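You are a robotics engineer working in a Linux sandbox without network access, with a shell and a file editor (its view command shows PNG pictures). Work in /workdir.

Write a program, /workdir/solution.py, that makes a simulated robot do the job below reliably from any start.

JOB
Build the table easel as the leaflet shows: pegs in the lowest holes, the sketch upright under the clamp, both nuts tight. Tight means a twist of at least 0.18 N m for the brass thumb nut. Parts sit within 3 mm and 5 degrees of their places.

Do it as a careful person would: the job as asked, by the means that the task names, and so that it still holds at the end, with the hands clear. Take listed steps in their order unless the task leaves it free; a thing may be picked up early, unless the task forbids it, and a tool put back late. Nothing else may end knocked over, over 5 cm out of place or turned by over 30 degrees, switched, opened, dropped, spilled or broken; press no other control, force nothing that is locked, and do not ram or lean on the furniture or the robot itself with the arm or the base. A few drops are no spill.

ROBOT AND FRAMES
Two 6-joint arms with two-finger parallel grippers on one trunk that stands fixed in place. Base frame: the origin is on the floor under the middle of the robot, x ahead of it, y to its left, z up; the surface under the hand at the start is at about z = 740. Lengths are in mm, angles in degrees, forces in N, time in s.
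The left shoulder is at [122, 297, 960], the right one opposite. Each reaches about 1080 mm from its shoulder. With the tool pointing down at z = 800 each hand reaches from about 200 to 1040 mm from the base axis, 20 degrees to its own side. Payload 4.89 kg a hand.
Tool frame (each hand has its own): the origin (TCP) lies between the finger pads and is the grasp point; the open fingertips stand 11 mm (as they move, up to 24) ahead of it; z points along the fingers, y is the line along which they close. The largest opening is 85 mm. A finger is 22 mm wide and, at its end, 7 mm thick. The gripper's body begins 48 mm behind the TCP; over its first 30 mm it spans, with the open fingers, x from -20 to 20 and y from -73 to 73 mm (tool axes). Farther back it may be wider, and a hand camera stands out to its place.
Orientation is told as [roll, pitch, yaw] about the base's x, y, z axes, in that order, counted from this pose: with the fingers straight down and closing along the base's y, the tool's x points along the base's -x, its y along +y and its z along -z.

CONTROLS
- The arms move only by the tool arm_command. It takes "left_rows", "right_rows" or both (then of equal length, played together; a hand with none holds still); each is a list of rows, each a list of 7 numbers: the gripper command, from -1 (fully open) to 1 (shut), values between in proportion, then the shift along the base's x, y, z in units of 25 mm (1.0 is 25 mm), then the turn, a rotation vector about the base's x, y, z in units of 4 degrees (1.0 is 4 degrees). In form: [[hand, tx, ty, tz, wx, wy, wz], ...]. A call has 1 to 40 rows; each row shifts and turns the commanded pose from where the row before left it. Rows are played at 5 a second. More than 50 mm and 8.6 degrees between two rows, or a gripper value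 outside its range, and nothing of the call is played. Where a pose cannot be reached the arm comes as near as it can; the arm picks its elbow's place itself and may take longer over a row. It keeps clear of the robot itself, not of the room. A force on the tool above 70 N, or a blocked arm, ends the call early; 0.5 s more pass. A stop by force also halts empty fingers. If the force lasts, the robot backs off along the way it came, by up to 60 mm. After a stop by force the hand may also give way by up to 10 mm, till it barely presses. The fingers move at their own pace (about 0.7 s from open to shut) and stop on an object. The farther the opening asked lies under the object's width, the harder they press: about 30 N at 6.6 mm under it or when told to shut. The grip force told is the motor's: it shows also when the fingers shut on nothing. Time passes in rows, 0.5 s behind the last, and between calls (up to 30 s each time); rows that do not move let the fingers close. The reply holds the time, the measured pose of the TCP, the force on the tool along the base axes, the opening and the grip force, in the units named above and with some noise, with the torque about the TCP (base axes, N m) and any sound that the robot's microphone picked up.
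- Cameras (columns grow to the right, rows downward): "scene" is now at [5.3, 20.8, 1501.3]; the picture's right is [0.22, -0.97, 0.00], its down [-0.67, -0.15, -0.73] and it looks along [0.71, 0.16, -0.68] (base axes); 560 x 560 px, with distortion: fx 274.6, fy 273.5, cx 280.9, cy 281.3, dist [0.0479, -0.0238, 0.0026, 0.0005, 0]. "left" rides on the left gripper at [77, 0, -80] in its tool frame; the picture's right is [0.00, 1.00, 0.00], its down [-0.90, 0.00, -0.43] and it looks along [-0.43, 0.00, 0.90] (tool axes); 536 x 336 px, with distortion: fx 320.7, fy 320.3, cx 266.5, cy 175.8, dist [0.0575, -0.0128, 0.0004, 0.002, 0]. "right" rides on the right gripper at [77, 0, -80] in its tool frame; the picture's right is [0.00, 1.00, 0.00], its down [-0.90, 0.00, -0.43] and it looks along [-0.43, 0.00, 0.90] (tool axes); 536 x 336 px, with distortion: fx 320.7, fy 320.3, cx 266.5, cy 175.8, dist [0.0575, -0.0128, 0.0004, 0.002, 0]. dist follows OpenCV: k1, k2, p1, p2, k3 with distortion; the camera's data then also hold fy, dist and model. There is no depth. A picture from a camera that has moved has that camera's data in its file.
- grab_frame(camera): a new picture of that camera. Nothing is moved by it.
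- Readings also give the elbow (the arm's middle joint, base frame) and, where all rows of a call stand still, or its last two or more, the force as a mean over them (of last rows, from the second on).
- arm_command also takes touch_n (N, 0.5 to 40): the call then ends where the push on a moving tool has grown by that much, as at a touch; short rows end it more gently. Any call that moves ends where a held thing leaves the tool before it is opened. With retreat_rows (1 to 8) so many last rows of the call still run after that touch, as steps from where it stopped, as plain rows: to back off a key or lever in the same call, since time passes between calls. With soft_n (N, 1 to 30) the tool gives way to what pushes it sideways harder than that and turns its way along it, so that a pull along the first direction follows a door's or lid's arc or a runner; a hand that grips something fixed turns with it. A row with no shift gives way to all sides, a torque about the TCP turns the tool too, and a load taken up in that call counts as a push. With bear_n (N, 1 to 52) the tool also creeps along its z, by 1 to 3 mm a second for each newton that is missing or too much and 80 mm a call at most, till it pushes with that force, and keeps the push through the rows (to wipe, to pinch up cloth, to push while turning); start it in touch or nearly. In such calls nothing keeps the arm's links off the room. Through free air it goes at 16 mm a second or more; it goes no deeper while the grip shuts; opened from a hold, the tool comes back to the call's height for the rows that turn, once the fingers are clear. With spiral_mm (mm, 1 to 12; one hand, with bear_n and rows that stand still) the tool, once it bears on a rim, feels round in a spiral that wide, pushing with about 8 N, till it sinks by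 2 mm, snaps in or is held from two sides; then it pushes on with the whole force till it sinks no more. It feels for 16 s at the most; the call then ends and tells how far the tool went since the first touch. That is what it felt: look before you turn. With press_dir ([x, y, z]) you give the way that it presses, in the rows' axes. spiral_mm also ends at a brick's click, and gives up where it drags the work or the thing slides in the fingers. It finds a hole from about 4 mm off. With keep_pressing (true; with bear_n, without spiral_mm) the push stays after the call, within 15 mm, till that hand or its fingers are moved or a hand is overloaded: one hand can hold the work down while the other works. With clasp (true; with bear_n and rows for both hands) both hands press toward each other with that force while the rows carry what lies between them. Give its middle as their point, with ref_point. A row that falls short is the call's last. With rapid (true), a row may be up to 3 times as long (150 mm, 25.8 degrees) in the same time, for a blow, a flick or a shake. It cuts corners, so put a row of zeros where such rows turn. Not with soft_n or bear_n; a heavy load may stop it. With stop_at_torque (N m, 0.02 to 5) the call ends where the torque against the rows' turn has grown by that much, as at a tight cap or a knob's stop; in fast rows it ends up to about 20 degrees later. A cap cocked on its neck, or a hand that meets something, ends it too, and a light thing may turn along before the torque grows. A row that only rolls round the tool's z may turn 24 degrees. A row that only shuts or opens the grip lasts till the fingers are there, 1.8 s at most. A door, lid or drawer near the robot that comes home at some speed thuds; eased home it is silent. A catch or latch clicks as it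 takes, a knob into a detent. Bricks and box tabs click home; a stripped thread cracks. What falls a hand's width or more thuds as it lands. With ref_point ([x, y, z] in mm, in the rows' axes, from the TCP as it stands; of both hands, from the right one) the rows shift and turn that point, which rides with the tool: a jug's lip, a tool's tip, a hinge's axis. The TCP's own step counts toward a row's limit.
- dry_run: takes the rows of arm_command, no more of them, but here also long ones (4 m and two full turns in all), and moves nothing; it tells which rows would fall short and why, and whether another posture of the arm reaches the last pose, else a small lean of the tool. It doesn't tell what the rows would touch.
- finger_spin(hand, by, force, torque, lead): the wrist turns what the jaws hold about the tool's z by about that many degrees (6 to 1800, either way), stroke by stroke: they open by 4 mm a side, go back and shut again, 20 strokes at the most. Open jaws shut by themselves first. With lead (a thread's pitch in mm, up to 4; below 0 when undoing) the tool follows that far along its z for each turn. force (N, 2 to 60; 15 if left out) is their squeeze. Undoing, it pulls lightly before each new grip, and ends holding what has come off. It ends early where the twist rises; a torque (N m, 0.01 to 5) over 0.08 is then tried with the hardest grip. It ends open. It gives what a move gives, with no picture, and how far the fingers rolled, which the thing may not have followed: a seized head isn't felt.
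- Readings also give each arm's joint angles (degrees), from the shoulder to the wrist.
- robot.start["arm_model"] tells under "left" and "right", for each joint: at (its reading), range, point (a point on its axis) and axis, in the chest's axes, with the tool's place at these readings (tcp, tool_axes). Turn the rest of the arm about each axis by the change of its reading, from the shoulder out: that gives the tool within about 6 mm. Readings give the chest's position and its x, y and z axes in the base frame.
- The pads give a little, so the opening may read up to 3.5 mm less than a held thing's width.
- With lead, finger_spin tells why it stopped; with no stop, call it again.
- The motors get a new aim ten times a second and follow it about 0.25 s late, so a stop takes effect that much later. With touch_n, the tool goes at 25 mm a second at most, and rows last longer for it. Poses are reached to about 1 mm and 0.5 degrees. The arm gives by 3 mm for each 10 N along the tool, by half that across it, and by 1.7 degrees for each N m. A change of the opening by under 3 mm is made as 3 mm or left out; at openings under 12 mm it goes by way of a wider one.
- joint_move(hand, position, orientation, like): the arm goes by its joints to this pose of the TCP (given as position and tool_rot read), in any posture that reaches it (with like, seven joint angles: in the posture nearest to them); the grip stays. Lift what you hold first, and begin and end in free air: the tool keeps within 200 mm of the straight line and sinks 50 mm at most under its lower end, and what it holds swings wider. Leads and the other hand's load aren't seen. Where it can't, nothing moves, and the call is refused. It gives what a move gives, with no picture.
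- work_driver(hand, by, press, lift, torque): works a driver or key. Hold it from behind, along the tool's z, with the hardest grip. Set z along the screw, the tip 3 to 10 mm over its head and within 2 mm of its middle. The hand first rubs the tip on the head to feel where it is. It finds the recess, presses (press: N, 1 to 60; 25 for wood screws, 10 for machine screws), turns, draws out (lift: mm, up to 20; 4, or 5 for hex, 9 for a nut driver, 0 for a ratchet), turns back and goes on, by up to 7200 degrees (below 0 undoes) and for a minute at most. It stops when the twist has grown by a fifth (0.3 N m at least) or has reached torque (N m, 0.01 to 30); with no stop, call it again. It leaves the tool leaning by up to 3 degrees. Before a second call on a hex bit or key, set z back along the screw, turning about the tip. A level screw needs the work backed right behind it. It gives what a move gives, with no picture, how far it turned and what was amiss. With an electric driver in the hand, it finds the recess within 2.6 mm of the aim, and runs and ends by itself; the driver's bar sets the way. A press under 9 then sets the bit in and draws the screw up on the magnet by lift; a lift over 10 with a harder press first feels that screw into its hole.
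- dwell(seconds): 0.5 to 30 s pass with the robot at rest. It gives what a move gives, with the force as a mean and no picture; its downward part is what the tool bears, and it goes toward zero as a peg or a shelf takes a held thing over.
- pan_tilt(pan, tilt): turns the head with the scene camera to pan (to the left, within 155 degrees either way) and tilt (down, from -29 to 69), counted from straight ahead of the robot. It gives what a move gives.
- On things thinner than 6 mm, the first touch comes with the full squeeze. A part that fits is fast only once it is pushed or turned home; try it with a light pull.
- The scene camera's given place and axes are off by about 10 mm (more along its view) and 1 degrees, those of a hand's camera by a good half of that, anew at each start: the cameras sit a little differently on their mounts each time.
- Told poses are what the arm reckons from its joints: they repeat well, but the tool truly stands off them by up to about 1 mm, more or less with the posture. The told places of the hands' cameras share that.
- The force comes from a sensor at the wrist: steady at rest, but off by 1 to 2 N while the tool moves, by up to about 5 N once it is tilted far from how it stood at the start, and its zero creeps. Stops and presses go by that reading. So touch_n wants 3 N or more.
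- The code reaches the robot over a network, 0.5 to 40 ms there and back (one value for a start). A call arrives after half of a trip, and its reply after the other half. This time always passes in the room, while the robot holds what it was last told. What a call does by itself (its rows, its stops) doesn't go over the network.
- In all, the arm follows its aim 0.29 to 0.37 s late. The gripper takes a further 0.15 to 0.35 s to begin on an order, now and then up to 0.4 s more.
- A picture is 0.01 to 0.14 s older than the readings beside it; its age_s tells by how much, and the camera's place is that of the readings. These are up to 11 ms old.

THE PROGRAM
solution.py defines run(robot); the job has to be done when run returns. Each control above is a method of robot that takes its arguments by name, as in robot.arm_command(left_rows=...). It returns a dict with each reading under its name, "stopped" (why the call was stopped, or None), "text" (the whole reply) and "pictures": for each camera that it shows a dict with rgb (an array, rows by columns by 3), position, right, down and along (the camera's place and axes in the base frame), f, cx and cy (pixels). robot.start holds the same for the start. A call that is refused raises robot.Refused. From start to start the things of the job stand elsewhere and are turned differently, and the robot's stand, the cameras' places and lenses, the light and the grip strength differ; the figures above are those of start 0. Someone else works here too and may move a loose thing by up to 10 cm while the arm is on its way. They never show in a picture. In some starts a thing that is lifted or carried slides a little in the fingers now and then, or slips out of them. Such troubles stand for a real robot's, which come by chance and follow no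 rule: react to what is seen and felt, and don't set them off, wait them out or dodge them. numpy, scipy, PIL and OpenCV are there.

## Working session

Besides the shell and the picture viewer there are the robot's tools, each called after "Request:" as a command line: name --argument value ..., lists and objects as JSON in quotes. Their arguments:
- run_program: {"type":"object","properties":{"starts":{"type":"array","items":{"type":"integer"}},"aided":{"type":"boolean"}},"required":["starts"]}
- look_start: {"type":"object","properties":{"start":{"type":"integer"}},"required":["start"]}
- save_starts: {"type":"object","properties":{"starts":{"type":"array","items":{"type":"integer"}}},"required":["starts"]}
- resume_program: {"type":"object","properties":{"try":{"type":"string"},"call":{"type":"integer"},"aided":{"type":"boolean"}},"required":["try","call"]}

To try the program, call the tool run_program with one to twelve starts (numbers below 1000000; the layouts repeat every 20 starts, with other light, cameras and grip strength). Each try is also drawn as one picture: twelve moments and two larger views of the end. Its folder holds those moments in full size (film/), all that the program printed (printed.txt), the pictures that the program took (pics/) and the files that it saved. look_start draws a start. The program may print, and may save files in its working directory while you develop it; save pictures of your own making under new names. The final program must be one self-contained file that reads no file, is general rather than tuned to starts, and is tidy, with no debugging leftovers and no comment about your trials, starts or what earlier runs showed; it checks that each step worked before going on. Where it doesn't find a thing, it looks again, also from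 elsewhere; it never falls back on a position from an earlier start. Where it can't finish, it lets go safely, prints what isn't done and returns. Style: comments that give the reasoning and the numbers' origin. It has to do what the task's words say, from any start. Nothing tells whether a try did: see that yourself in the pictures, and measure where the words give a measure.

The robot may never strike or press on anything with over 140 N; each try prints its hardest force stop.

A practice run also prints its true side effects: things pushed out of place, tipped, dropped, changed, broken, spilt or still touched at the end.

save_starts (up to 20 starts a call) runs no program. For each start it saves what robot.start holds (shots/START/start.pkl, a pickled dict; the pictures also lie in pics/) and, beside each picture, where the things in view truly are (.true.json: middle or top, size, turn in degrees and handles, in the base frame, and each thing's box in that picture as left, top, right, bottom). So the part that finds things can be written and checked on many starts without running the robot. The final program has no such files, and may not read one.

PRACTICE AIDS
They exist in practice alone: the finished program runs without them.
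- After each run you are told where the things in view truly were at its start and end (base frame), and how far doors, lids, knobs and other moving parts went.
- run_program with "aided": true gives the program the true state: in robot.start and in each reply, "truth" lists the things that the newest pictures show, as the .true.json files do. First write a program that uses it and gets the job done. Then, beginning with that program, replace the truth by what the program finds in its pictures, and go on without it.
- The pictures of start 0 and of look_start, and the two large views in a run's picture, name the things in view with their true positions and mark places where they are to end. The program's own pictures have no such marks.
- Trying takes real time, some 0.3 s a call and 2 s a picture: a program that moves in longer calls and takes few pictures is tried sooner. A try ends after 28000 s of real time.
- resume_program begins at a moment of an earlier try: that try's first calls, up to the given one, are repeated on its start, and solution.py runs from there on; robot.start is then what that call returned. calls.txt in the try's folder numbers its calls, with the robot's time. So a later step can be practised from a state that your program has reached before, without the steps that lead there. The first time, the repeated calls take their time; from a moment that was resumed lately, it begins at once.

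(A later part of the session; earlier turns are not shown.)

```bash
cd /workdir/dev; cat > /tmp/e3.py <<'EOF'
import sys; sys.path.insert(0,'/workdir/dev')
from ed import *
f='p8_hands.py'
sub(f,'''    def set_down(self, arm, spot):
        """Lower the load until it touches; returns False, with the load still held, if that
        is too high. One that is not seen in the fingers may hang up to 25 mm lower."""''','''    def set_down(self, arm, spot, doubt=False):
        """Lower the load until it touches; returns False, with the load still held, if that
        is too high. Where it is in doubt or not seen, it may hang up to 25 mm lower."""''')
sub(f,"early = 6 if self.in_hand(arm, arm.look()) > 0.3 else 25","early = 25 if self.in_hand(arm, arm.look()) < 0.3 or doubt else 6")
sub('p9_job.py',"if self.set_down(arm, spot):\n                    return\n","if self.set_down(arm, spot, doubt=True):\n                    return\n")
sub('t_plan.py',"t=arm.load; Job.set_down(s,arm,spot); t.pose=spot; s.note+='>(%d,%d)'%tuple(spot[:2,3])","t=arm.load; s.note+='>(%d,%d)'%tuple(spot[:2,3]); return Job.set_down(s,arm,spot)")
EOF
python3 /tmp/e3.py; (python3 t_plan.py 0 1 2 3 4 5 6 7 8 9 > /tmp/a.txt 2>&1 &  python3 t_plan.py 10 11 12 13 14 15 16 17 18 19 > /tmp/b.txt 2>&1; wait); cat /tmp/a.txt /tmp/b.txt
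```

```text
0  cup:R-2>(660,-239) bas:L0>(600,110) base(600,110,0) | upr:L-0 upr:L-3 peg:L-4 [-60|15,-55,30] peg:R-2 [60|-45,-55,15] led:L0 can:R-1 cla:L0 rai:L0 was:L-5 was:L-5 nut:L-2 nut:L-2 cup:R-2 rows 1219 27s
1  peg:R0>(630,-360) peg:R0>(629,-420) bas:L-3>(680,-50) base(680,-50,0) | upr:L-3 upr:L0 peg:L-7 [-60|15,-55,30] peg:R-4 [60|-45,-55,15] led:L0 can:R-3 cla:L-3 rai:L-8 was:R-6 was:R-5  !!!! no hand can bring a nut to its place rows 1013 31s
2  peg:L-0>(600,120) peg:R0>(599,-300) bas:R-2>(630,-90) base(630,-90,0) | upr:L-2 upr:L-0 peg:L-2 [-60|15,-55,30] peg:R-4 [60|-45,-55,15] led:L0 can:R-1 cla:L-3 rai:L-3 was:R-4 was:R-3 nut:R-1 nut:R0 cup:L-4 rows 1261 27s
3  bas:L0>(600,0) base(600,0,0) | upr:L-1 upr:L0 peg:L-3 [-60|15,-55,30] peg:R-2 [60|-45,-55,15] led:L-4 can:R0 cla:L0 rai:L0 was:L-5 was:R-3 nut:R-3 nut:R0 cup:R-2 rows 1115 28s
4  cup:R-2>(660,-360) bas:L-4>(680,50) base(680,50,0) | upr:L-0 upr:L0 peg:L-5 [-60|15,-55,30] peg:L-5>(629,270) peg:R-5 [60|-45,-55,15] led:L-10>(698,357) led:L0 can:R-3 cla:L0 rai:L-5 was:L-6 was:R-6 nut:R0>(629,-239) nut:L-4  !!!! no hand can bring a nut to its place rows 1324 34s
5  led:L-9>(698,450) upr:R-24>(540,-421) bas:L-4>(600,150) base(600,150,0) | upr:L0 upr:R-2 peg:L-9 [-60|15,-35,30] peg:R-2 [60|-45,-55,15] led:L0 can:R-4 cla:L0 rai:L0 was:L-4 was:L-5 nut:L-2 nut:L-2 cup:R-6 rows 1340 29s
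6  cup:R-0>(600,-480) bas:L-2>(630,0) base(630,0,0) | upr:L-1 upr:L0 peg:L-4 [-60|15,-55,30] peg:R-3 [60|-45,-55,15] led:L0 can:R0 cla:L-4 rai:L0 was:R-6 was:R-3 nut:R-14>(599,239) nut:L-0 nut:R-0 cup:R-2 rows 1315 35s
7  bas:R0>(610,-50) base(610,-50,0) | upr:L-2 upr:L-2 peg:L-3 [-60|15,-55,30] peg:R-3 [60|-45,-55,15] led:L0 can:R0 cla:L-0 rai:L-1 was:R-5 was:R-3 nut:R-1 nut:R0 cup:R-2 rows 1119 31s
8  bas:R0>(630,-50) base(630,-50,0) | upr:L-1 upr:L-1 peg:L-3 [-60|15,-55,30] peg:R-3 [60|-45,-55,15] led:R-10 can:R0 cla:L-1 rai:L-3 was:R-5 was:R-3 nut:R-3 nut:R0 cup:R-2 rows 1104 43s
9  bas:L0>(620,140) base(620,140,-20) | upr:L0 upr:L-1 peg:L-4 [-60|15,-55,30] peg:R-1 [60|108,-12,30] led:L-12>(592,445) led:L0 can:R-7 cla:L0 rai:L0 was:L-6 was:R-5 nut:L-2 nut:R-2 cup:L-3 rows 1230 30s
10  cup:R0>(570,-149) peg:R-1>(570,-269) bas:R-6>(600,80) base(600,80,0) | upr:L-4 upr:L-19>(599,291) upr:L-1 peg:L-6 [-60|15,-55,30] peg:R-2 [60|-45,-55,15] led:L0 can:R-1 cla:L0 rai:L0 was:R-7 was:R-4 nut:L-6 nut:R-1 cup:R-2 rows 1280 28s
11  upr:L-9>(628,381) cup:R-1>(569,-300) bas:L-5>(600,70) base(600,70,0) | upr:L0 upr:L0 peg:L-6 [-60|15,-35,30] peg:R-2 [60|-45,-55,15] led:L0 can:R-1 cla:L0 rai:L0 was:L-6 was:R-4 nut:L-7 nut:R-1 cup:R-2 rows 1299 25s
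12  cup:L0>(600,510) bas:L0>(610,0) base(610,0,0) | upr:L-1 upr:L-3 peg:L-3 [-60|15,-55,30] peg:R-3 [60|-45,-55,15] led:R-10 can:R0 cla:L0 rai:L0 was:L-6 was:R-3 nut:L-8 nut:R0 cup:L-3 rows 1149 31s
13  cup:R0>(600,-389) bas:L0>(630,30) base(630,30,0) | upr:L-0 upr:L-1 peg:L-6 [-60|15,-55,30] peg:R-2 [60|-45,-55,15] led:L0 can:R-1 cla:L0 rai:L0 was:R-6 was:R-4 nut:R-13>(600,270) nut:L0 nut:R-1 cup:R-2 rows 1261 33s
14  bas:L-0>(600,-50) base(600,-50,0) | upr:L-3 upr:L-3 peg:L-12 [-60|15,-55,30] peg:R-3 [60|-45,-55,15] led:L0 can:R0 cla:L-0 rai:L-1 was:R-4 was:R-3 nut:R-1 nut:R0 cup:R-2 rows 1090 36s
15  base(674,117,18) | upr:L0 upr:L-0 peg:L-4 [-60|15,-55,30] peg:L-9>(600,-300) peg:R-8 [60|-45,-55,15] led:L0 can:L-5 cla:L0 rai:L-7 was:L-4 was:L-7 nut:L-2 nut:L-6 cup:R-2 rows 1152 29s
16  cup:R0>(599,-390) bas:L0>(600,80) base(600,80,0) | upr:L-1 upr:L-1 peg:L-4 [-60|15,-55,30] peg:R-2 [60|-45,-55,15] led:L-4 can:R-3 cla:L-2 rai:L0 was:L-5 was:R-4 nut:L-4 nut:R-1 cup:R-2 rows 1151 24s
17  upr:L-0>(607,172) bas:R0>(600,-20) base(600,-20,0) | upr:L-1 upr:L0 peg:L-4 [-60|15,-55,30] peg:R-3 [60|-45,-55,15] led:L-0 can:R0 cla:L-0 rai:L-0 was:R-5 was:R-3 nut:R-2 nut:R0 cup:R-2 rows 1196 28s
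18  peg:R-0>(599,-150) bas:L0>(600,50) base(600,50,0) | upr:L-0 upr:L0 peg:L-3 [-60|15,-55,30] peg:R-2 [60|-45,-55,15] led:L0 can:R-0 cla:L0 rai:L0 was:R-6 was:R-3 nut:L-11 nut:R0 cup:R-2 rows 1193 28s
19  base(618,76,6) | upr:L0 upr:L-1 peg:L-2 [-60|15,-55,30] peg:R-3 [60|-45,-55,15] led:L0 can:R-1 cla:L0 rai:L0 was:L-5 was:R-5 nut:L-2 nut:L-3 cup:R-2 rows 1055 25s
```

```bash
cd /workdir/dev; (python3 t_plan.py 1 -v > /tmp/a.txt 2>&1 &  python3 t_plan.py 4 -v > /tmp/b.txt 2>&1; wait); grep "spot" /tmp/a.txt; echo; grep "spot" /tmp/b.txt; python3 - <<'EOF'
import pickle,numpy as np
np.set_printoptions(precision=0,suppress=True)
for s in (1,4):
    l=pickle.load(open(f'/workdir/dev/lay{s}.pkl','rb')); print(s,l['top'].min(0),l['top'].max(0))
    for k,T in l['things']: print('  ',k,T[:3,3],round(np.degrees(np.arctan2(T[1,0],T[0,0]))))
EOF
```

```text
  spot [680.   0.] 0 2 630.7385039359654 cup
  spot [680. -50.] 0 2 390.6077338465834 cup
  spot [680.  80.] 0 2 503.947492836693 nut
  spot [700. -20.] -10 2 446.8705968340009 nut
  spot [700.  20.] 10 2 546.2837191144745 nut
  spot [700. -30.] 10 2 445.8047395854943 nut
  spot [680. 130.] 0 3 564.6852981680283 nut
  spot [700. 100.] -10 2 445.0 peg
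  spot [680. 180.] 0 3 446.0 peg
  spot [720. -50.] 20 1 518.2319130706876 nut
  spot [720.  60.] -20 1 452.0 peg
  spot [700.  30.] -10 3 471.0 peg
  spot [720.   0.] -20 2 480.0 peg
  spot [720.   0.] 20 2 551.1329505875933 nut

  spot [680.  50.] 0 1 492.8098083946545 nut
  spot [680. 100.] 0 1 505.57736119548736 nut
  spot [700.  70.] -10 1 499.0 ledge
  spot [700.  80.] 10 1 607.9713990276246 nut
  spot [680. 150.] 0 3 494.5906528776252 washer
  spot [700. 120.] -10 2 499.0 peg
  spot [700. 130.] 10 2 605.0125781219296 nut
  spot [720.  90.] -20 1 630.6966104804395 nut
  spot [720. 100.] 20 1 510.0 ledge
  spot [680. 200.] 0 4 540.0 peg
  spot [720. 140.] -20 2 617.0057708008351 nut
  spot [700. 170.] -10 4 539.0 peg
  spot [700. 180.] 10 4 695.0125781219331 nut
  spot [700. 220.] -10 4 515.357151406227 nut
1 [ 576. -646.] [1258.  650.]
   base [821. -37. 740.] -57
   leaflet [1026.  296.  743.] -92
   canvas [ 934. -281.  747.] -61
   holder [ 934. -281.  739.] -61
   block [ 771. -305.  737.] 97
   ledge [799. 325. 741.] -91
   clamp [888. 247. 747.] -99
   upright [639. 151. 749.] -179
   upright [687. 121. 749.] -180
   rail [975. 247. 741.] 92
   cup [ 637. -281.  739.] 0
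   nut [ 806. -360.  758.] 0
   nut [ 751. -367.  758.] 0
   washer [ 745. -293.  767.] 0
   washer [ 738. -238.  767.] 0
   peg [ 638. -151.  740.] 0
   peg [653. -71. 740.] 0
4 [ 576. -548.] [1258.  748.]
   base [847.  64. 741.] -88
   leaflet [1018.  445.  740.] -90
   canvas [ 860. -166.  746.] -92
   holder [ 860. -166.  738.] -92
   block [ 720. -191.  738.] 88
   ledge [819. 350. 739.] -107
   clamp [898. 445. 745.] 90
   upright [646. 267. 746.] -175
   upright [718. 293. 747.] -176
   rail [965. 323. 739.] 90
   cup [644. 161. 740.] 0
   nut [ 746. -252.  758.] 0
   nut [ 690. -250.  758.] 0
   washer [ 698. -120.  767.] 0
   washer [ 697. -175.  767.] 0
   peg [ 618. -163.  739.] 0
   peg [1037.   73.  740.] 0
```

```bash
cd /workdir/dev; cat > /tmp/e4.py <<'EOF'
import sys; sys.path.insert(0,'/workdir/dev')
from ed import *
f='p9_job.py'
sub(f,"for x in range(540, 730, 10)","for x in range(545, 730, 10)")
sub(f,"""            patch = Thing("base", pose).footprint(0 if pose is self.base.pose else 15)
            in_way = [t for t, other in others if overlap(patch, other)]
            if inset(self.top, cv2.boxPoints(patch)).min() > 0 and all(t.kind in LIGHT for t in in_way):
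""","""            centre, size, angle = Thing("base", pose).footprint()
            patch = centre, np.add(size, 0 if pose is self.base.pose else 30), angle
            in_way = [t for t, other in others if overlap(patch, other)]
            if inset(self.top, cv2.boxPoints((centre, size, angle))).min() > 3 and all(t.kind in LIGHT for t in in_way):
""")
EOF
python3 /tmp/e4.py; (python3 t_plan.py 1 -v > /tmp/a.txt 2>&1 &  python3 t_plan.py 4 -v > /tmp/b.txt 2>&1; wait); grep "spot" /tmp/a.txt; tail -1 /tmp/a.txt;  echo; grep "spot" /tmp/b.txt; tail -1 /tmp/b.txt; python3 - <<'EOF'
import pickle,numpy as np,glob
np.set_printoptions(precision=0,suppress=True)
for r in ('028_start61','028_start64'):
    st=pickle.load(open(f'/workdir/runs/{r}/state_00.pkl','rb')); print(r,st['top'][st['top'][:,0]<640].tolist())
EOF
```

```text
  spot [665.   0.] 0 2 171.88730437302357 cup
  spot [665. -50.] 0 2 381.18137939680355 nut
  spot [665.  80.] 0 2 178.5 canvas
  spot [665. 130.] 0 2 195.8096687938551 canvas
  spot [685. -20.] -10 2 401.8197869278015 nut
  spot [685.  20.] 10 2 191.5 canvas
  spot [685. -30.] 10 2 406.6909014321932 nut
  spot [665. 180.] 0 2 398.5 peg
  spot [685. 100.] -10 2 407.5 peg
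  spot [685. 110.] 10 2 209.5 canvas
1  upr:L-2>(690,201) peg:R0>(629,-210) bas:L-2>(665,0) base(665,0,0) | upr:L-2 upr:L0 peg:L-4 peg:R-3 led:L0 can:R-3 cla:L-1 rai:L-7 was:R-7 was:R-5 nut:R0>(629,-209) nut:L-4 nut:R-2 cup:R-2 rows 1338 28s

  spot [665.  50.] 0 1 484.35230328945937 nut
  spot [665. 100.] 0 1 497.4359349470702 nut
  spot [685.  70.] -10 1 718.0017114045205 nut
  spot [685.  80.] 10 1 517.512578121929 nut
  spot [685. 120.] -10 1 526.6775746723166 nut
  spot [685. 130.] 10 2 567.5125781219296 nut
  spot [705.  90.] -20 1 589.1206867844832 nut
  spot [705. 100.] 20 1 522.5 canvas
  spot [715.  50.] 0 1 538.8157064581153 nut
  spot [665. 150.] 0 3 534.3138525603074 nut
  spot [715. 100.] 0 1 600.8776346223497 nut
  spot [715. 120.] -30 1 571.851077030881 nut
  spot [725.  80.] 30 1 523.5 ledge
  spot [665. 200.] 0 4 532.5 peg
4  cup:R-2>(660,-360) bas:L-4>(665,50) base(665,50,0) | upr:L-0 upr:L0 peg:L-5 peg:L-5>(629,270) peg:R-5 led:L-10>(698,357) led:L0 can:R-2 cla:L0 rai:L-4 was:L-6 was:R-5 nut:R0>(629,-239) nut:L-4  !!!! no hand can bring a nut to its place rows 1319 38s
028_start61 [[586.0, 646.0], [580.0, 640.0], [578.0, 636.0], [578.0, 566.0], [580.0, -640.0], [586.0, -646.0], [596.0, -648.0]]
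028_start64 [[586.0, 748.0], [580.0, 742.0], [580.0, -288.0], [582.0, -542.0], [588.0, -548.0]]
```

```bash
cd /workdir/dev; cat > /tmp/e5.py <<'EOF'
import sys; sys.path.insert(0,'/workdir/dev')
from ed import *
f='p9_job.py'
sub(f,"""cost += 4 * max(-hold.merit - 6, 0) if hold else 50 if among and thing.kind != "washer" else 250""","""cost += 4 * max(-hold.merit - 6, 0) if hold else 1000 if not among else 250 if thing.kind == "washer" else 50
                    log("    step", thing.kind, len(among), hold and hold.merit)  #DEV""")
EOF
python3 /tmp/e5.py; (python3 t_plan.py 1 -v > /tmp/a.txt 2>&1 &  python3 t_plan.py 4 -v > /tmp/b.txt 2>&1; wait); tail -1 /tmp/a.txt;  echo; grep "spot\|step" /tmp/b.txt | awk '{ if ($1=="step") printf "%s:%s:%s ", substr($2,1,3),$3,substr($4,1,4); else print }'; tail -1 /tmp/b.txt; sed -i '/log("    step"/d' p9_job.py
```

```text
1  upr:L-2>(690,201) peg:R0>(629,-210) bas:L-2>(665,0) base(665,0,0) | upr:L-2 upr:L0 peg:L-4 peg:R-3 led:L0 can:R-3 cla:L-1 rai:L-7 was:R-7 was:R-5 nut:R0>(629,-209) nut:L-4 nut:R-2 cup:R-2 rows 1338 28s

upr:22:-0.0 upr:18:0.0 peg:36:-5.1 peg:36:None led:6:None can:10:-2.5 cla:30:0.0 rai:108:-4.6 was:120:-6.4 was:96:-5.3 nut:12:None nut:0:None   spot [665.  50.] 0 1 1234.3523032894593 nut
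upr:22:0.0 upr:18:0.0 peg:36:-5.7 peg:36:None led:6:None can:8:-3.1 cla:36:0.0 rai:84:-3.9 was:120:-6.4 was:96:-6.7 nut:12:None nut:0:None   spot [665. 100.] 0 1 1247.4359349470703 nut
upr:22:0.0 upr:18:0.0 peg:0:None peg:36:None led:6:None can:8:-2.7 cla:30:-0.3 rai:96:-5.4 was:96:-7.6 was:96:-5.2 nut:0:None   spot [685.  70.] -10 1 2218.0017114045204 nut
upr:22:0.0 upr:18:0.0 peg:36:-3.9 peg:36:None led:6:None can:6:-5.1 cla:24:0.0 rai:84:-4.3 was:120:-4.9 was:96:-7.0 nut:12:None nut:0:None   spot [685.  80.] 10 1 1267.512578121929 nut
upr:22:0.0 upr:18:0.0 peg:0:None peg:36:None led:6:None can:8:-3.5 cla:36:0.0 rai:92:-4.2 was:72:-7.0 was:96:-6.2 nut:12:None   spot [685. 120.] -10 1 1276.6775746723167 nut
upr:22:0.0 upr:18:0.0 peg:36:-4.6 peg:36:None can:6:None cla:24:0.0 rai:60:-3.9 was:72:-4.6 was:96:-7.0 nut:12:None nut:0:None   spot [685. 130.] 10 2 1317.5125781219294 nut
upr:24:0.0 upr:18:0.0 peg:24:-8.8 peg:36:None led:6:None can:8:-2.9 cla:24:-2.7 rai:48:None was:96:-7.7 was:96:-5.2 nut:0:None   spot [705.  90.] -20 1 1339.120686784483 nut
upr:18:0.0 upr:18:0.0 peg:36:-2.5 peg:0:None led:3:None can:4:None   spot [705. 100.] 20 1 1272.5 canvas
upr:22:-0.0 upr:18:0.0 peg:36:-5.3 peg:36:None led:6:None can:6:-3.9 cla:18:-2.2 rai:72:-6.2 was:48:-7.6 was:96:-6.9 nut:0:None   spot [715.  50.] 0 1 1288.8157064581153 nut
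upr:22:0.0 peg:0:None peg:36:None can:8:-5.5 cla:36:0.0 rai:84:-3.9 was:72:-5.7 was:120:-6.4 nut:12:None   spot [665. 150.] 0 3 1284.3138525603074 nut
upr:22:0.0 upr:18:0.0 peg:36:-5.9 peg:36:None led:6:None can:4:None cla:24:-0.9 rai:72:-5.4 was:48:-7.0 was:96:-8.3 nut:0:None   spot [715. 100.] 0 1 1350.8776346223497 nut
upr:24:0.0 upr:16:0.0 peg:36:-4.4 peg:36:None led:6:None can:8:-3.1 cla:26:-0.7 rai:72:-8.0 was:48:-7.7 was:96:-5.4 nut:0:None   spot [715. 120.] -30 1 1321.851077030881 nut
upr:16:0.0 upr:18:0.0 peg:36:-1.5 peg:0:None led:3:None   spot [725.  80.] 30 1 1273.5 ledge
peg:0:None peg:36:None   spot [665. 200.] 0 4 1282.5 peg
4  cup:R-2>(660,-360) bas:L-4>(665,50) base(665,50,0) | upr:L-0 upr:L0 peg:L-5 peg:L-5>(629,270) peg:R-5 led:L-10>(698,357) led:L0 can:R-2 cla:L0 rai:L-4 was:L-6 was:R-5 nut:R0>(629,-239) nut:L-4  !!!! no hand can bring a nut to its place rows 1319 39s
```

```bash
cd /workdir/dev; cat > /tmp/d1.py <<'EOF'
import sys; sys.path.insert(0,'/workdir/dev')
from offline import *
g=load('x_dev.py'); globals().update(g); g['extra']=lambda a:''
W=Job(FakeRobot(4)); a=W.arms[0]; print(a.range.tolist())
for by,yaw in ((100,0),(150,0),(200,0),(70,-10)):
    W.base=Thing('base',shift(673,by,740)@rz(yaw-90)); W.base.place=shift(); W.things=[W.base]
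    place=STEPS[2][1]; f=FITTINGS['peg']
    for grip in [g_ for g_ in grips('peg') if g_.builds]:
        goal=W.base.pose@place; T=W.station(goal,grip.tool,f,f.looks[0])
        if T[2,2]>-.3 or abs(T[2,1])>.2: continue
        out=[]
        for P in (T,goal@grip.tool,goal@grip.tool@shift(0,0,-45)):
            q=a.posture(P); out.append(None if q is None else (q[0].round(),round(a.slack(q[0]))))
        print(by,yaw,grip.cost,out)
EOF
python3 /tmp/d1.py
```

```text
[[-170.0, 170.0], [-95.0, 112.0], [2.0, 164.0], [-66.0, 273.0], [-170.0, 170.0], [-175.0, 175.0]]
100 0 0 [(array([  18.,   42.,  125.,  223.,  105., -170.]), 5), (array([  17.,   44.,  120.,  220.,  104., -171.]), 4), (array([  18.,   39.,  125.,  220.,  105., -170.]), 5)]
100 0 3 [(array([  16.,   30.,  122.,  191.,  100., -167.]), 8), (array([  15.,   34.,  116.,  189.,   99., -168.]), 7), (array([  16.,   27.,  120.,  186.,  100., -168.]), 7)]
100 0 4 [(array([  16.,   29.,  122.,  189.,  100., -167.]), 8), (array([  15.,   33.,  116.,  187.,   99., -168.]), 7), (array([  16.,   26.,  120.,  184.,  100., -168.]), 7)]
150 0 0 [(array([  11.,   41.,  130.,  227.,  100., -174.]), 1), (array([  10.,   43.,  124.,  224.,   99., -174.]), 1), (array([  11.,   38.,  130.,  224.,   99., -174.]), 1)]
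150 0 3 [(array([  10.,   28.,  126.,  193.,   96., -172.]), 3), (array([   9.,   32.,  120.,  191.,   96., -173.]), 2), (array([  10.,   25.,  124.,  188.,   96., -172.]), 3)]
150 0 4 [(array([  10.,   27.,  126.,  192.,   96., -172.]), 3), (array([   9.,   31.,  120.,  190.,   96., -173.]), 2), (array([  10.,   24.,  124.,  187.,   96., -172.]), 3)]
200 0 0 [(array([   4.,   40.,  133.,  231.,   93., -178.]), -3), (array([   4.,   43.,  127.,  227.,   93., -178.]), -3), (array([   4.,   37.,  133.,  228.,   93., -178.]), -3)]
200 0 3 [(array([   4.,   27.,  130.,  196.,   92., -177.]), -2), (array([   3.,   31.,  123.,  193.,   92., -178.]), -3), (array([   3.,   24.,  127.,  190.,   92., -177.]), -2)]
200 0 4 [(array([   4.,   26.,  129.,  194.,   92., -177.]), -2), (array([   3.,   30.,  123.,  192.,   92., -178.]), -3), (array([   3.,   23.,  127.,  189.,   92., -177.]), -2)]
70 -10 0 [(array([  16.,   42.,  124.,  223.,   95., -177.]), -2), (array([  15.,   45.,  118.,  220.,   95., -177.]), -2), (array([  16.,   40.,  124.,  221.,   95., -177.]), -2)]
70 -10 3 [(array([  15.,   31.,  120.,  191.,   93., -176.]), -1), (array([  15.,   35.,  114.,  188.,   93., -176.]), -1), (array([  15.,   28.,  118.,  186.,   93., -176.]), -1)]
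70 -10 4 [(array([  15.,   30.,  120.,  190.,   93., -176.]), -1), (array([  15.,   34.,  114.,  187.,   93., -176.]), -1), (array([  15.,   28.,  118.,  185.,   93., -176.]), -1)]
```

```bash
cd /workdir/dev; cat > /tmp/e6.py <<'EOF'
import sys; sys.path.insert(0,'/workdir/dev')
from ed import *
f='p9_job.py'
sub(f,"RETREAT = 45.0      # how far the hand backs straight off a seated part\n","")
sub(f,"""# what is under it, so it is held aside, and lengthwise once so that the far stud shows too.
Fitting = collections.namedtuple("Fitting", "gates stop push looks")""","""# what is under it, so it is held aside, and lengthwise once so that the far stud shows too.
# retreat: how far the hand backs straight off afterwards; at the top it has little reach left.
Fitting = collections.namedtuple("Fitting", "gates stop push looks retreat", defaults=[45])""")
sub(f,'''(0, -25, 14)]),
    "nut": Fitting([8], 5.3, 3, [(0, 0, 27), (0, 25, 14), (0, -25, 14)]),''','''(0, -25, 14)], 32),
    "nut": Fitting([8], 5.3, 3, [(0, 0, 27), (0, 25, 14), (0, -25, 14)], 30),''')
sub(f,"for d in (0, 20, RETREAT)]","for d in (0, 20, fitting.retreat)]")
sub(f,"home @ shift(0, 0, -RETREAT)]","home @ shift(0, 0, -fitting.retreat)]")
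sub(f,"arm.pose @ shift(0, 0, -RETREAT))","arm.pose @ shift(0, 0, -fitting.retreat))")
sub(f,"""                if way_in[0][2, 2] > -0.3 or (thing.kind == "peg" and abs(way_in[0][2, 1]) > 0.2):
""","""                rolled = abs(way_in[0][2, 1]) if thing.kind == "peg" else 0
                if way_in[0][2, 2] > -0.3 or rolled > 0.6:
""")
sub(f,"return min(room, AMPLE) - AMPLE + self.ease(arm, way_in[0]) if room >= ENOUGH else -np.inf","return min(room, AMPLE) - AMPLE + self.ease(arm, way_in[0]) - 12 * rolled if room >= ENOUGH else -np.inf")
EOF
python3 /tmp/e6.py; (python3 t_plan.py 0 1 2 3 4 5 6 7 8 9 > /tmp/a.txt 2>&1 &  python3 t_plan.py 10 11 12 13 14 15 16 17 18 19 > /tmp/b.txt 2>&1; wait); cat /tmp/a.txt /tmp/b.txt | sed 's/can:.*was:[LR][-0-9]* nut/.. nut/'
```

```text
0  bas:L0>(655,110) base(655,110,-10) | upr:L-0 upr:L-3 peg:L-8 [-61|-15,-55,42] peg:R-1 [60|-45,-55,15] led:L0 .. nut:L-2 nut:L-4 cup:L-2 rows 1122 22s
1  upr:L-2>(690,201) peg:R0>(629,-210) bas:L-2>(665,0) base(665,0,0) | upr:L-2 upr:L0 peg:L-4 [-60|15,-55,30] peg:R-3 [60|-45,-55,15] led:L0 .. nut:R0>(629,-209) nut:L-4 nut:R-2 cup:R-2 rows 1338 27s
2  cup:R-1>(599,-269) peg:L-0>(630,150) bas:R-2>(615,-50) base(615,-50,0) | upr:L-1 upr:L0 peg:L-2 [-60|15,-55,30] peg:R-3 [60|-45,-55,15] led:L0 .. nut:R-2 nut:R0 cup:R-2 rows 1259 24s
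3  bas:L0>(595,0) base(595,0,0) | upr:L-1 upr:L0 peg:L-3 [-60|15,-55,30] peg:R-2 [60|-45,-55,15] led:L-4 .. nut:R-3 nut:R0 cup:R-2 rows 1114 27s
4  cup:R-2>(660,-360) bas:L-4>(665,100) base(665,100,0) | upr:L0 upr:L0 peg:L-6 [-60|15,-55,30] peg:L-5>(629,300) peg:R-5 [60|-45,-55,15] led:L-10>(698,417) led:L0 .. nut:R0>(629,-239) nut:L-3 nut:R0>(629,-239) nut:L-6 cup:R-2 rows 1523 42s
5  upr:L-8>(781,450) bas:L-4>(585,130) base(585,130,10) | upr:L0 upr:L0 peg:L-4 [-60|15,-55,30] peg:R-3 [60|-45,-55,15] led:L0 .. nut:L-2 nut:L-2 cup:R-6 rows 1215 24s
6  cup:R-0>(600,-480) bas:L-2>(615,0) base(615,0,0) | upr:L-1 upr:L0 peg:L-4 [-60|15,-55,30] peg:R-3 [60|-45,-55,15] led:L0 .. nut:R-5 nut:R0 cup:R-2 rows 1200 31s
7  bas:R0>(605,-50) base(605,-50,0) | upr:L-2 upr:L-2 peg:L-3 [-60|15,-55,30] peg:R-3 [60|-45,-55,15] led:L0 .. nut:R-1 nut:R0 cup:R-2 rows 1116 27s
8  bas:R0>(635,-50) base(635,-50,0) | upr:L-1 upr:L-1 peg:L-3 [-60|15,-55,30] peg:R-3 [60|-45,-55,15] led:R-10 .. nut:R-3 nut:R0 cup:R-2 rows 1102 22s
9  bas:L0>(615,140) base(615,140,-20) | upr:L0 upr:L-1 peg:L-4 [-60|15,-55,30] peg:R-1 [60|108,-12,30] led:L-12>(608,447) led:L0 .. nut:L-2 nut:R-1 cup:L-3 rows 1177 29s
10  cup:R0>(600,-359) peg:L0>(540,240) bas:R-6>(605,30) base(605,30,20) | upr:L-5 upr:L-19>(599,261) upr:L-1 peg:L-0 [-60|15,-55,30] peg:R-7 [61|-45,-55,15] led:L0 .. nut:L-6 nut:R-2 cup:R-2 rows 1344 31s
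11  upr:L-9>(628,381) cup:R-1>(569,-300) bas:L-5>(595,70) base(595,70,0) | upr:L0 upr:L0 peg:L-3 [-60|15,-55,30] peg:R-2 [60|-45,-55,15] led:L0 .. nut:L-8 nut:R-0 cup:R-2 rows 1299 23s
12  cup:L0>(600,510) bas:L0>(605,0) base(605,0,0) | upr:L-1 upr:L-3 peg:L-3 [-60|15,-55,30] peg:R-3 [60|-45,-55,15] led:R-12 .. nut:R-4 nut:R0 cup:L-3 rows 1140 29s
13  cup:R0>(600,-389) bas:L0>(615,30) base(615,30,0) | upr:L-0 upr:L-1 peg:L-6 [-60|15,-55,30] peg:R-2 [60|-45,-55,15] led:L0 .. nut:R-14>(600,270) nut:L0 nut:R-0 cup:R-2 rows 1259 32s
14  bas:L-0>(605,-50) base(605,-50,0) | upr:L-3 upr:L-3 peg:L-12 [-60|15,-55,30] peg:R-3 [60|-45,-55,15] led:L0 .. nut:R-1 nut:R0 cup:R-2 rows 1092 33s
15  bas:L0>(605,120) base(605,120,-20) | upr:L0 upr:L-0 peg:L-8 [-60|15,-35,30] peg:R-1 [60|108,-12,30] led:L0 .. nut:L-7 nut:R-0 cup:R-3 rows 1142 28s
16  bas:L0>(565,80) base(565,80,20) | upr:L-1 upr:L-1 peg:L-0 [-60|15,-55,30] peg:R-6 [61|-45,-55,15] led:L-4 .. nut:L-4 nut:R-2 cup:R-2 rows 1110 21s
17  upr:L-0>(607,172) bas:R0>(595,-20) base(595,-20,0) | upr:L-1 upr:L0 peg:L-4 [-60|15,-55,30] peg:R-3 [60|-45,-55,15] led:L-0 .. nut:R-2 nut:R0 cup:R-2 rows 1188 24s
18  peg:R-0>(569,-240) bas:L0>(605,40) base(605,40,20) | upr:L-0 upr:L0 peg:L-0 [-60|15,-55,30] peg:R-7 [61|-45,-55,15] led:L0 .. nut:L-5 nut:R-3 cup:R-2 rows 1170 37s
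19  base(618,76,6) | upr:L0 upr:L-1 peg:L-2 [-60|15,-55,30] peg:R-3 [60|-45,-55,15] led:L0 .. nut:L-2 nut:L-3 cup:R-2 rows 1055 23s
```

```bash
cd /workdir/dev; python3 - <<'EOF'
import glob,re
for f in sorted(glob.glob('/workdir/runs/02[68]*/log.txt')):
    out=[]
    for l in open(f):
        w=l.split()
        if len(w)<2: continue
        if w[1]=='take': out.append(w[2][:3])
        elif w[1]=='SLID' and out and not out[-1].endswith('~'): out[-1]+='~'
        elif w[1]=='TROUBLE' and out: out[-1]+='!OUT' if 'slipped' in l else '!'
    print(f.split('/')[3][4:],' '.join(out))
EOF
```

```text
start40 bas upr! upr upr peg!!!
start42 cup peg bas upr upr peg peg led! led can cla rai was was nut nut cup
start43 bas!
start46 cup peg bas upr! upr upr peg! peg!!
start47 bas upr upr! upr peg peg led can cla rai was was nut nut cup
start48 bas upr upr peg peg! peg led can cla rai was was! was! was!
start49 bas upr upr peg! peg!~ peg~!!
start50 cup peg bas upr upr upr peg~ peg~ led can cla rai was was nut nut cup
start51 upr cup bas upr upr peg peg~ led can cla rai was was nut nut cup
start52 bas~!~ bas~!~ bas!!
start53 cup!!!!
start55 upr upr peg!~ peg!~ peg! peg!
start56 cup! bas upr~ upr~!~ upr peg peg led!OUT led can~ cla rai~ was was nut nut cup
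start57 upr bas~ upr upr peg~ peg led!OUT led can cla rai was was nut nut cup!~ cup
start58 peg~ bas upr upr peg~ peg led can cla rai~ was was nut nut cup
start60 bas~!~ bas!~ bas~!~ bas!
start61 peg~ peg~ bas upr upr peg~ peg!OUT peg!~ peg!OUT!
start64 led upr cup bas upr upr peg~ peg~ led can cla rai! rai~ was was nut~!~ nut nut!!
```

```bash
cd /workdir/dev
python3 -c "
import json,glob
j=json.load(open(glob.glob('/workdir/shots/0/pics/*right.true.json')[0])); print(type(j)); print(json.dumps(j)[:1500])"; cat layouts.py | head -12; cat mont.py
```

```text
<class 'dict'>
{"time_s": 0.0, "things": [{"name": "easel base", "centre": [752.0, 100.0, 770.0], "size": [240.0, 160.0, 61.0], "yaw": 88.0, "tilt": 0, "foot_top_z": [740.0, 801.0], "box": [272, 159, 507, 286]}, {"name": "canvas ledge", "centre": [644.0, 440.0, 749.0], "size": [200.0, 50.0, 18.0], "yaw": -88.0, "tilt": 0, "foot_top_z": [740.0, 758.0]}, {"name": "sketched canvas", "centre": [778.0, -161.0, 811.0], "size": [178.0, 16.0, 127.0], "yaw": -98.0, "tilt": 0, "foot_top_z": [748.0, 875.0], "box": [14, 229, 235, 350]}, {"name": "canvas clamp", "centre": [729.0, 328.0, 749.0], "size": [164.0, 50.0, 18.0], "yaw": -80.0, "tilt": 0, "foot_top_z": [740.0, 758.0], "box": [495, 193, 561, 244]}, {"name": "top rail", "centre": [807.0, 420.0, 746.0], "size": [170.0, 24.0, 12.0], "yaw": -88.0, "tilt": 0, "foot_top_z": [740.0, 752.0], "box": [550, 254, 562, 276]}, {"name": "steel water cup", "centre": [534.0, 151.0, 765.0], "size": [48.0, 47.0, 50.0], "yaw": -10.0, "tilt": 0, "foot_top_z": [740.0, 790.0], "box": [438, -6, 531, 62]}, {"name": "easel upright", "centre": [515.0, 489.0, 748.0], "size": [22.0, 16.0, 257.0], "yaw": 4.0, "tilt": 90, "foot_top_z": [740.0, 756.0]}, {"name": "ledge peg", "centre": [927.0, -76.0, 764.0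], "size": [14.0, 14.0, 48.0], "yaw": 23.0, "tilt": 0, "foot_top_z": [740.0, 788.0], "box": [228, 321, 240, 353]}, {"name": "brass washer", "centre": [533.0, -111.0, 769.0], "size": [21.0, 21.0, 2.0], "yaw": -97.0, "tilt": 0, "foot_top_z": [768.0, 770.0], "box": [163, 15, 188,
import json,glob,numpy as np
def truth(s):
    out=[]
    for f in glob.glob(f'/workdir/shots/{s}/pics/*.true.json'):
        for t in json.load(open(f))['things']:
            if not any(o['name']==t['name'] and np.allclose(o['centre'],t['centre'],atol=2) for o in out): out.append(t)
    return out
if __name__=='__main__':
    import cv2
    ims=[]
    for s in range(20):
        im=np.full((290,400,3),255,np.uint8); k=1/3
import sys,cv2,numpy as np
def mont(files,out,cols=3,scale=1.0,flip=True,crop=None,gain=1.0):
    ims=[]
    for f in files:
        im=cv2.imread(f) if isinstance(f,str) else f
        if flip: im=im[::-1,::-1]
        if crop: im=im[crop[1]:crop[3],crop[0]:crop[2]]
        im=cv2.resize(np.ascontiguousarray(im),None,fx=scale,fy=scale,interpolation=cv2.INTER_CUBIC if scale>=1 else cv2.INTER_AREA)
        im=np.clip(im*gain,0,255).astype(np.uint8)
        if isinstance(f,str): cv2.putText(im,f.split('/')[-1][:-4],(4,14),0,.5,(0,255,255),1)
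        ims.append(im)
    H=max(i.shape[0] for i in ims);W=max(i.shape[1] for i in ims)
    ims=[cv2.copyMakeBorder(i,0,H-i.shape[0],0,W-i.shape[1],0) for i in ims]
    while len(ims)%cols: ims.append(np.zeros_like(ims[0]))
    cv2.imwrite(out,np.vstack([np.hstack(ims[i:i+cols]) for i in range(0,len(ims),cols)]))
```

```bash
cd /workdir/dev; cat > /tmp/e7.py <<'EOF'
import sys; sys.path.insert(0,'/workdir/dev')
from ed import *
f='p8_hands.py'
sub(f,"""        self.builds = cost < 10     # the dearer ones only serve to bring a thing nearer
""","""        self.builds = cost < 10     # the dearer ones only serve to bring a thing nearer
        self.skims = 0 < floor[2, 3] < 1.4 and floor[2, 2] > 0.9    # it goes on down until it touches
""")
sub(f,"shift(0, 0, CANVAS[2] - 26)","shift(0, 0, CANVAS[2] - 35)")
sub(f,'"cup": [(shift(0, 0, 22), 47','"cup": [(shift(0, 0, 16), 47')
sub(f,"""        # near their lower corners.
        "washer": [(shift(0, 0, -3), 21, 0, 0, 0), (shift(-5, 0, -4), 21, 22, 0, 2), (shift(5, 0, -4), 21, -22, 0, 3)],
""","""        # near their lower corners. On a flat top they have to skim it.
        "washer": [(shift(0, 0, -3), 21, 0, 0, 0), (shift(-5, 0, -4), 21, 22, 0, 2), (shift(5, 0, -4), 21, -22, 0, 3),
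                   (shift(0, 0, 1.3), 21, 0, 0, 9)],
""")
sub(f,"""        log("  down", untwist""","""        if grip.skims and not arm.reply["stopped"]:
            arm.line(moved(target, (0, 0, -5)), 0.5, touch_n=3)
        log("  down", untwist""")
sub(f,"if np.linalg.norm(off[:3]) > 3.5:","if np.linalg.norm(off[:3]) > 3.5 + grip.skims:")
f='p9_job.py'
sub(f,"""# Close views of the base: the tool's pitch and yaw, the distance and the opening.""","""# Close views of a thing: the tool's pitch and yaw, the distance for the base, and the opening.""")
sub(f,"""    def first_sight(self, views):""","""    def close_ups(self, arm, centre, scale=1.0):
        self.park(self.other(arm))
        views = []
        for pitch, yaw, distance, arm.opening in CLOSE_UPS:
            tool = rz(-arm.sign * yaw) @ ry(pitch) @ DOWN
            views += self.view_from(arm, moved(tool, centre - apply(tool @ CAMERA, (0, 0, scale * distance))))
        return views

    def first_sight(self, views):""")
sub(f,"""        centre, heights = apply(self.base.pose, (0, 0, 30)), []
        for arm in self.arms:
            self.park(self.other(arm))
            views = []
            for pitch, yaw, distance, arm.opening in CLOSE_UPS:
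                tool = rz(-arm.sign * yaw) @ ry(pitch) @ DOWN
                views += self.view_from(arm, moved(tool, centre - apply(tool @ CAMERA, (0, 0, distance))))
            mount = arm.mount
""","""        heights = []
        for arm in self.arms:
            views, mount = self.close_ups(arm, apply(self.base.pose, (0, 0, 30))), arm.mount
""")
EOF
python3 /tmp/e7.py; cat > z_drop.py <<'EOF'
import json
TRUE={}
def note_truth(reply):
    for t in (reply.get('truth') or []): TRUE.setdefault(t['name'],[]).append(t)
def run(robot):
    job=Job(robot); DEV['W']=job
    seed=int(abs(np.asarray(robot.start['pictures']['scene']['rgb'],int).sum()))%100000; rng=np.random.default_rng(seed)
    grab=robot.grab_frame
    def look(self):
        r=grab(camera=self.side); note_truth(r); return keep(View(r['pictures'][self.side],self))
    Arm.look=look
    job.survey(0); job.measure(); checkpoint(job,2)
    big=['canvas','cup','clamp','rail','upright','cup'][rng.integers(6)]
    for kind in ['nut','washer','peg','nut','washer',big]:
        try:
            opts=[(h,t) for t in job.loose(kind) for h in job.holds(t,t.pose) if h.grip.builds]
            if not opts: continue
            hold,thing=max(opts,key=lambda o:o[0].merit); arm=hold.arm
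            job.take(thing,hold)
            goal=arm.aim.copy(); goal[:3,3]=620,arm.sign*rng.uniform(0,150),1060
            poses=job.route(arm,goal) or [arm.aim]
            k=int(rng.integers(0,min(len(poses),6)+1)); k=k*(rng.random()<.7)
            rows=arm.rows(poses[:k+3]+[poses[:k+3][-1]]*3)
            for r in rows[max(k-1,0):]: r[0]=1-min(hold.grip.width+20,85)/42.5
            at=poses[min(k+1,len(poses)-1)][:3,3]
            r=arm.read(robot.arm_command(**{arm.side+'_rows':rows})); arm.aim=arm.pose; arm.opening=hold.grip.width+20
            log('DROP',kind,'row',k,'from',thing.pose[:3,3] if 0 else hold and arm.hold.source[:3,3],'near',at)
            job.things.remove(thing); arm.load=None
        except Trouble as e:
            log('TROUBLE',e); job.clear_hands()
    TRUE.clear(); DEV['mark']=DEV['v']; views=job.tour(0); log('TOUR views',DEV['mark']+1,DEV['v'])
    names={'brass thumb nut':'nut','brass washer':'washer','ledge peg':'peg',{'canvas':'sketched canvas','cup':'steel water cup','clamp':'canvas clamp','rail':'top rail','upright':'easel upright'}[big]:big}
    seen=[]
    for n,k in names.items():
        for t in TRUE.get(n,[]):
            if all(o[0]!=k or np.linalg.norm(np.subtract(o[1]['centre'],t['centre']))>4 for o in seen) and all(o.kind!=k or np.linalg.norm(o.middle()-t['centre'])>8 for o in job.things): seen.append((k,t))
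    out=[]
    for k,t in seen:
        c=np.array(t['centre'],float); arm=job.arms[int(c[1]<0)]; n0=DEV['v']
        if c[2]>700:
            try: vs=job.close_ups(arm,c,0.6 if k in ROUND else 0.9)
            except Trouble as e: log('TROUBLE',e)
        log('LIES',k,c,'yaw',t['yaw'],'tilt',t['tilt'],t['foot_top_z'],'views',n0+1,DEV['v']); out.append((k,t,n0+1,DEV['v']))
    pickle.dump(dict(lies=out,tour=DEV['mark']+1,n=len(views)),open('lies.pkl','wb'))
    for k,t,_,_ in out:
        if k=='washer' and t['tilt'] in (0,180) and t['centre'][2]>700:
            th=Thing(k,shift(*t['centre'][:2],t['foot_top_z'][0]+(job.table-740))); job.things.append(th)
            hs=job.holds(th,th.pose)
            if not hs: log('no skim hold'); continue
            try:
                job.take(th,hs[0]); a=hs[0].arm; v=a.look(); log('SKIM',hs[0].grip.skims,a.width,job.in_hand(a,v)); shot('skim',v,[Thing(k,a.pose@th.held)])
                job.set_down(a,a.hold.source)
            except Trouble as e:
                log('TROUBLE',e); job.clear_hands()
    for a in job.arms: job.park(a)
EOF
python3 build.py z_drop.py
```

```text
2003 lines
```

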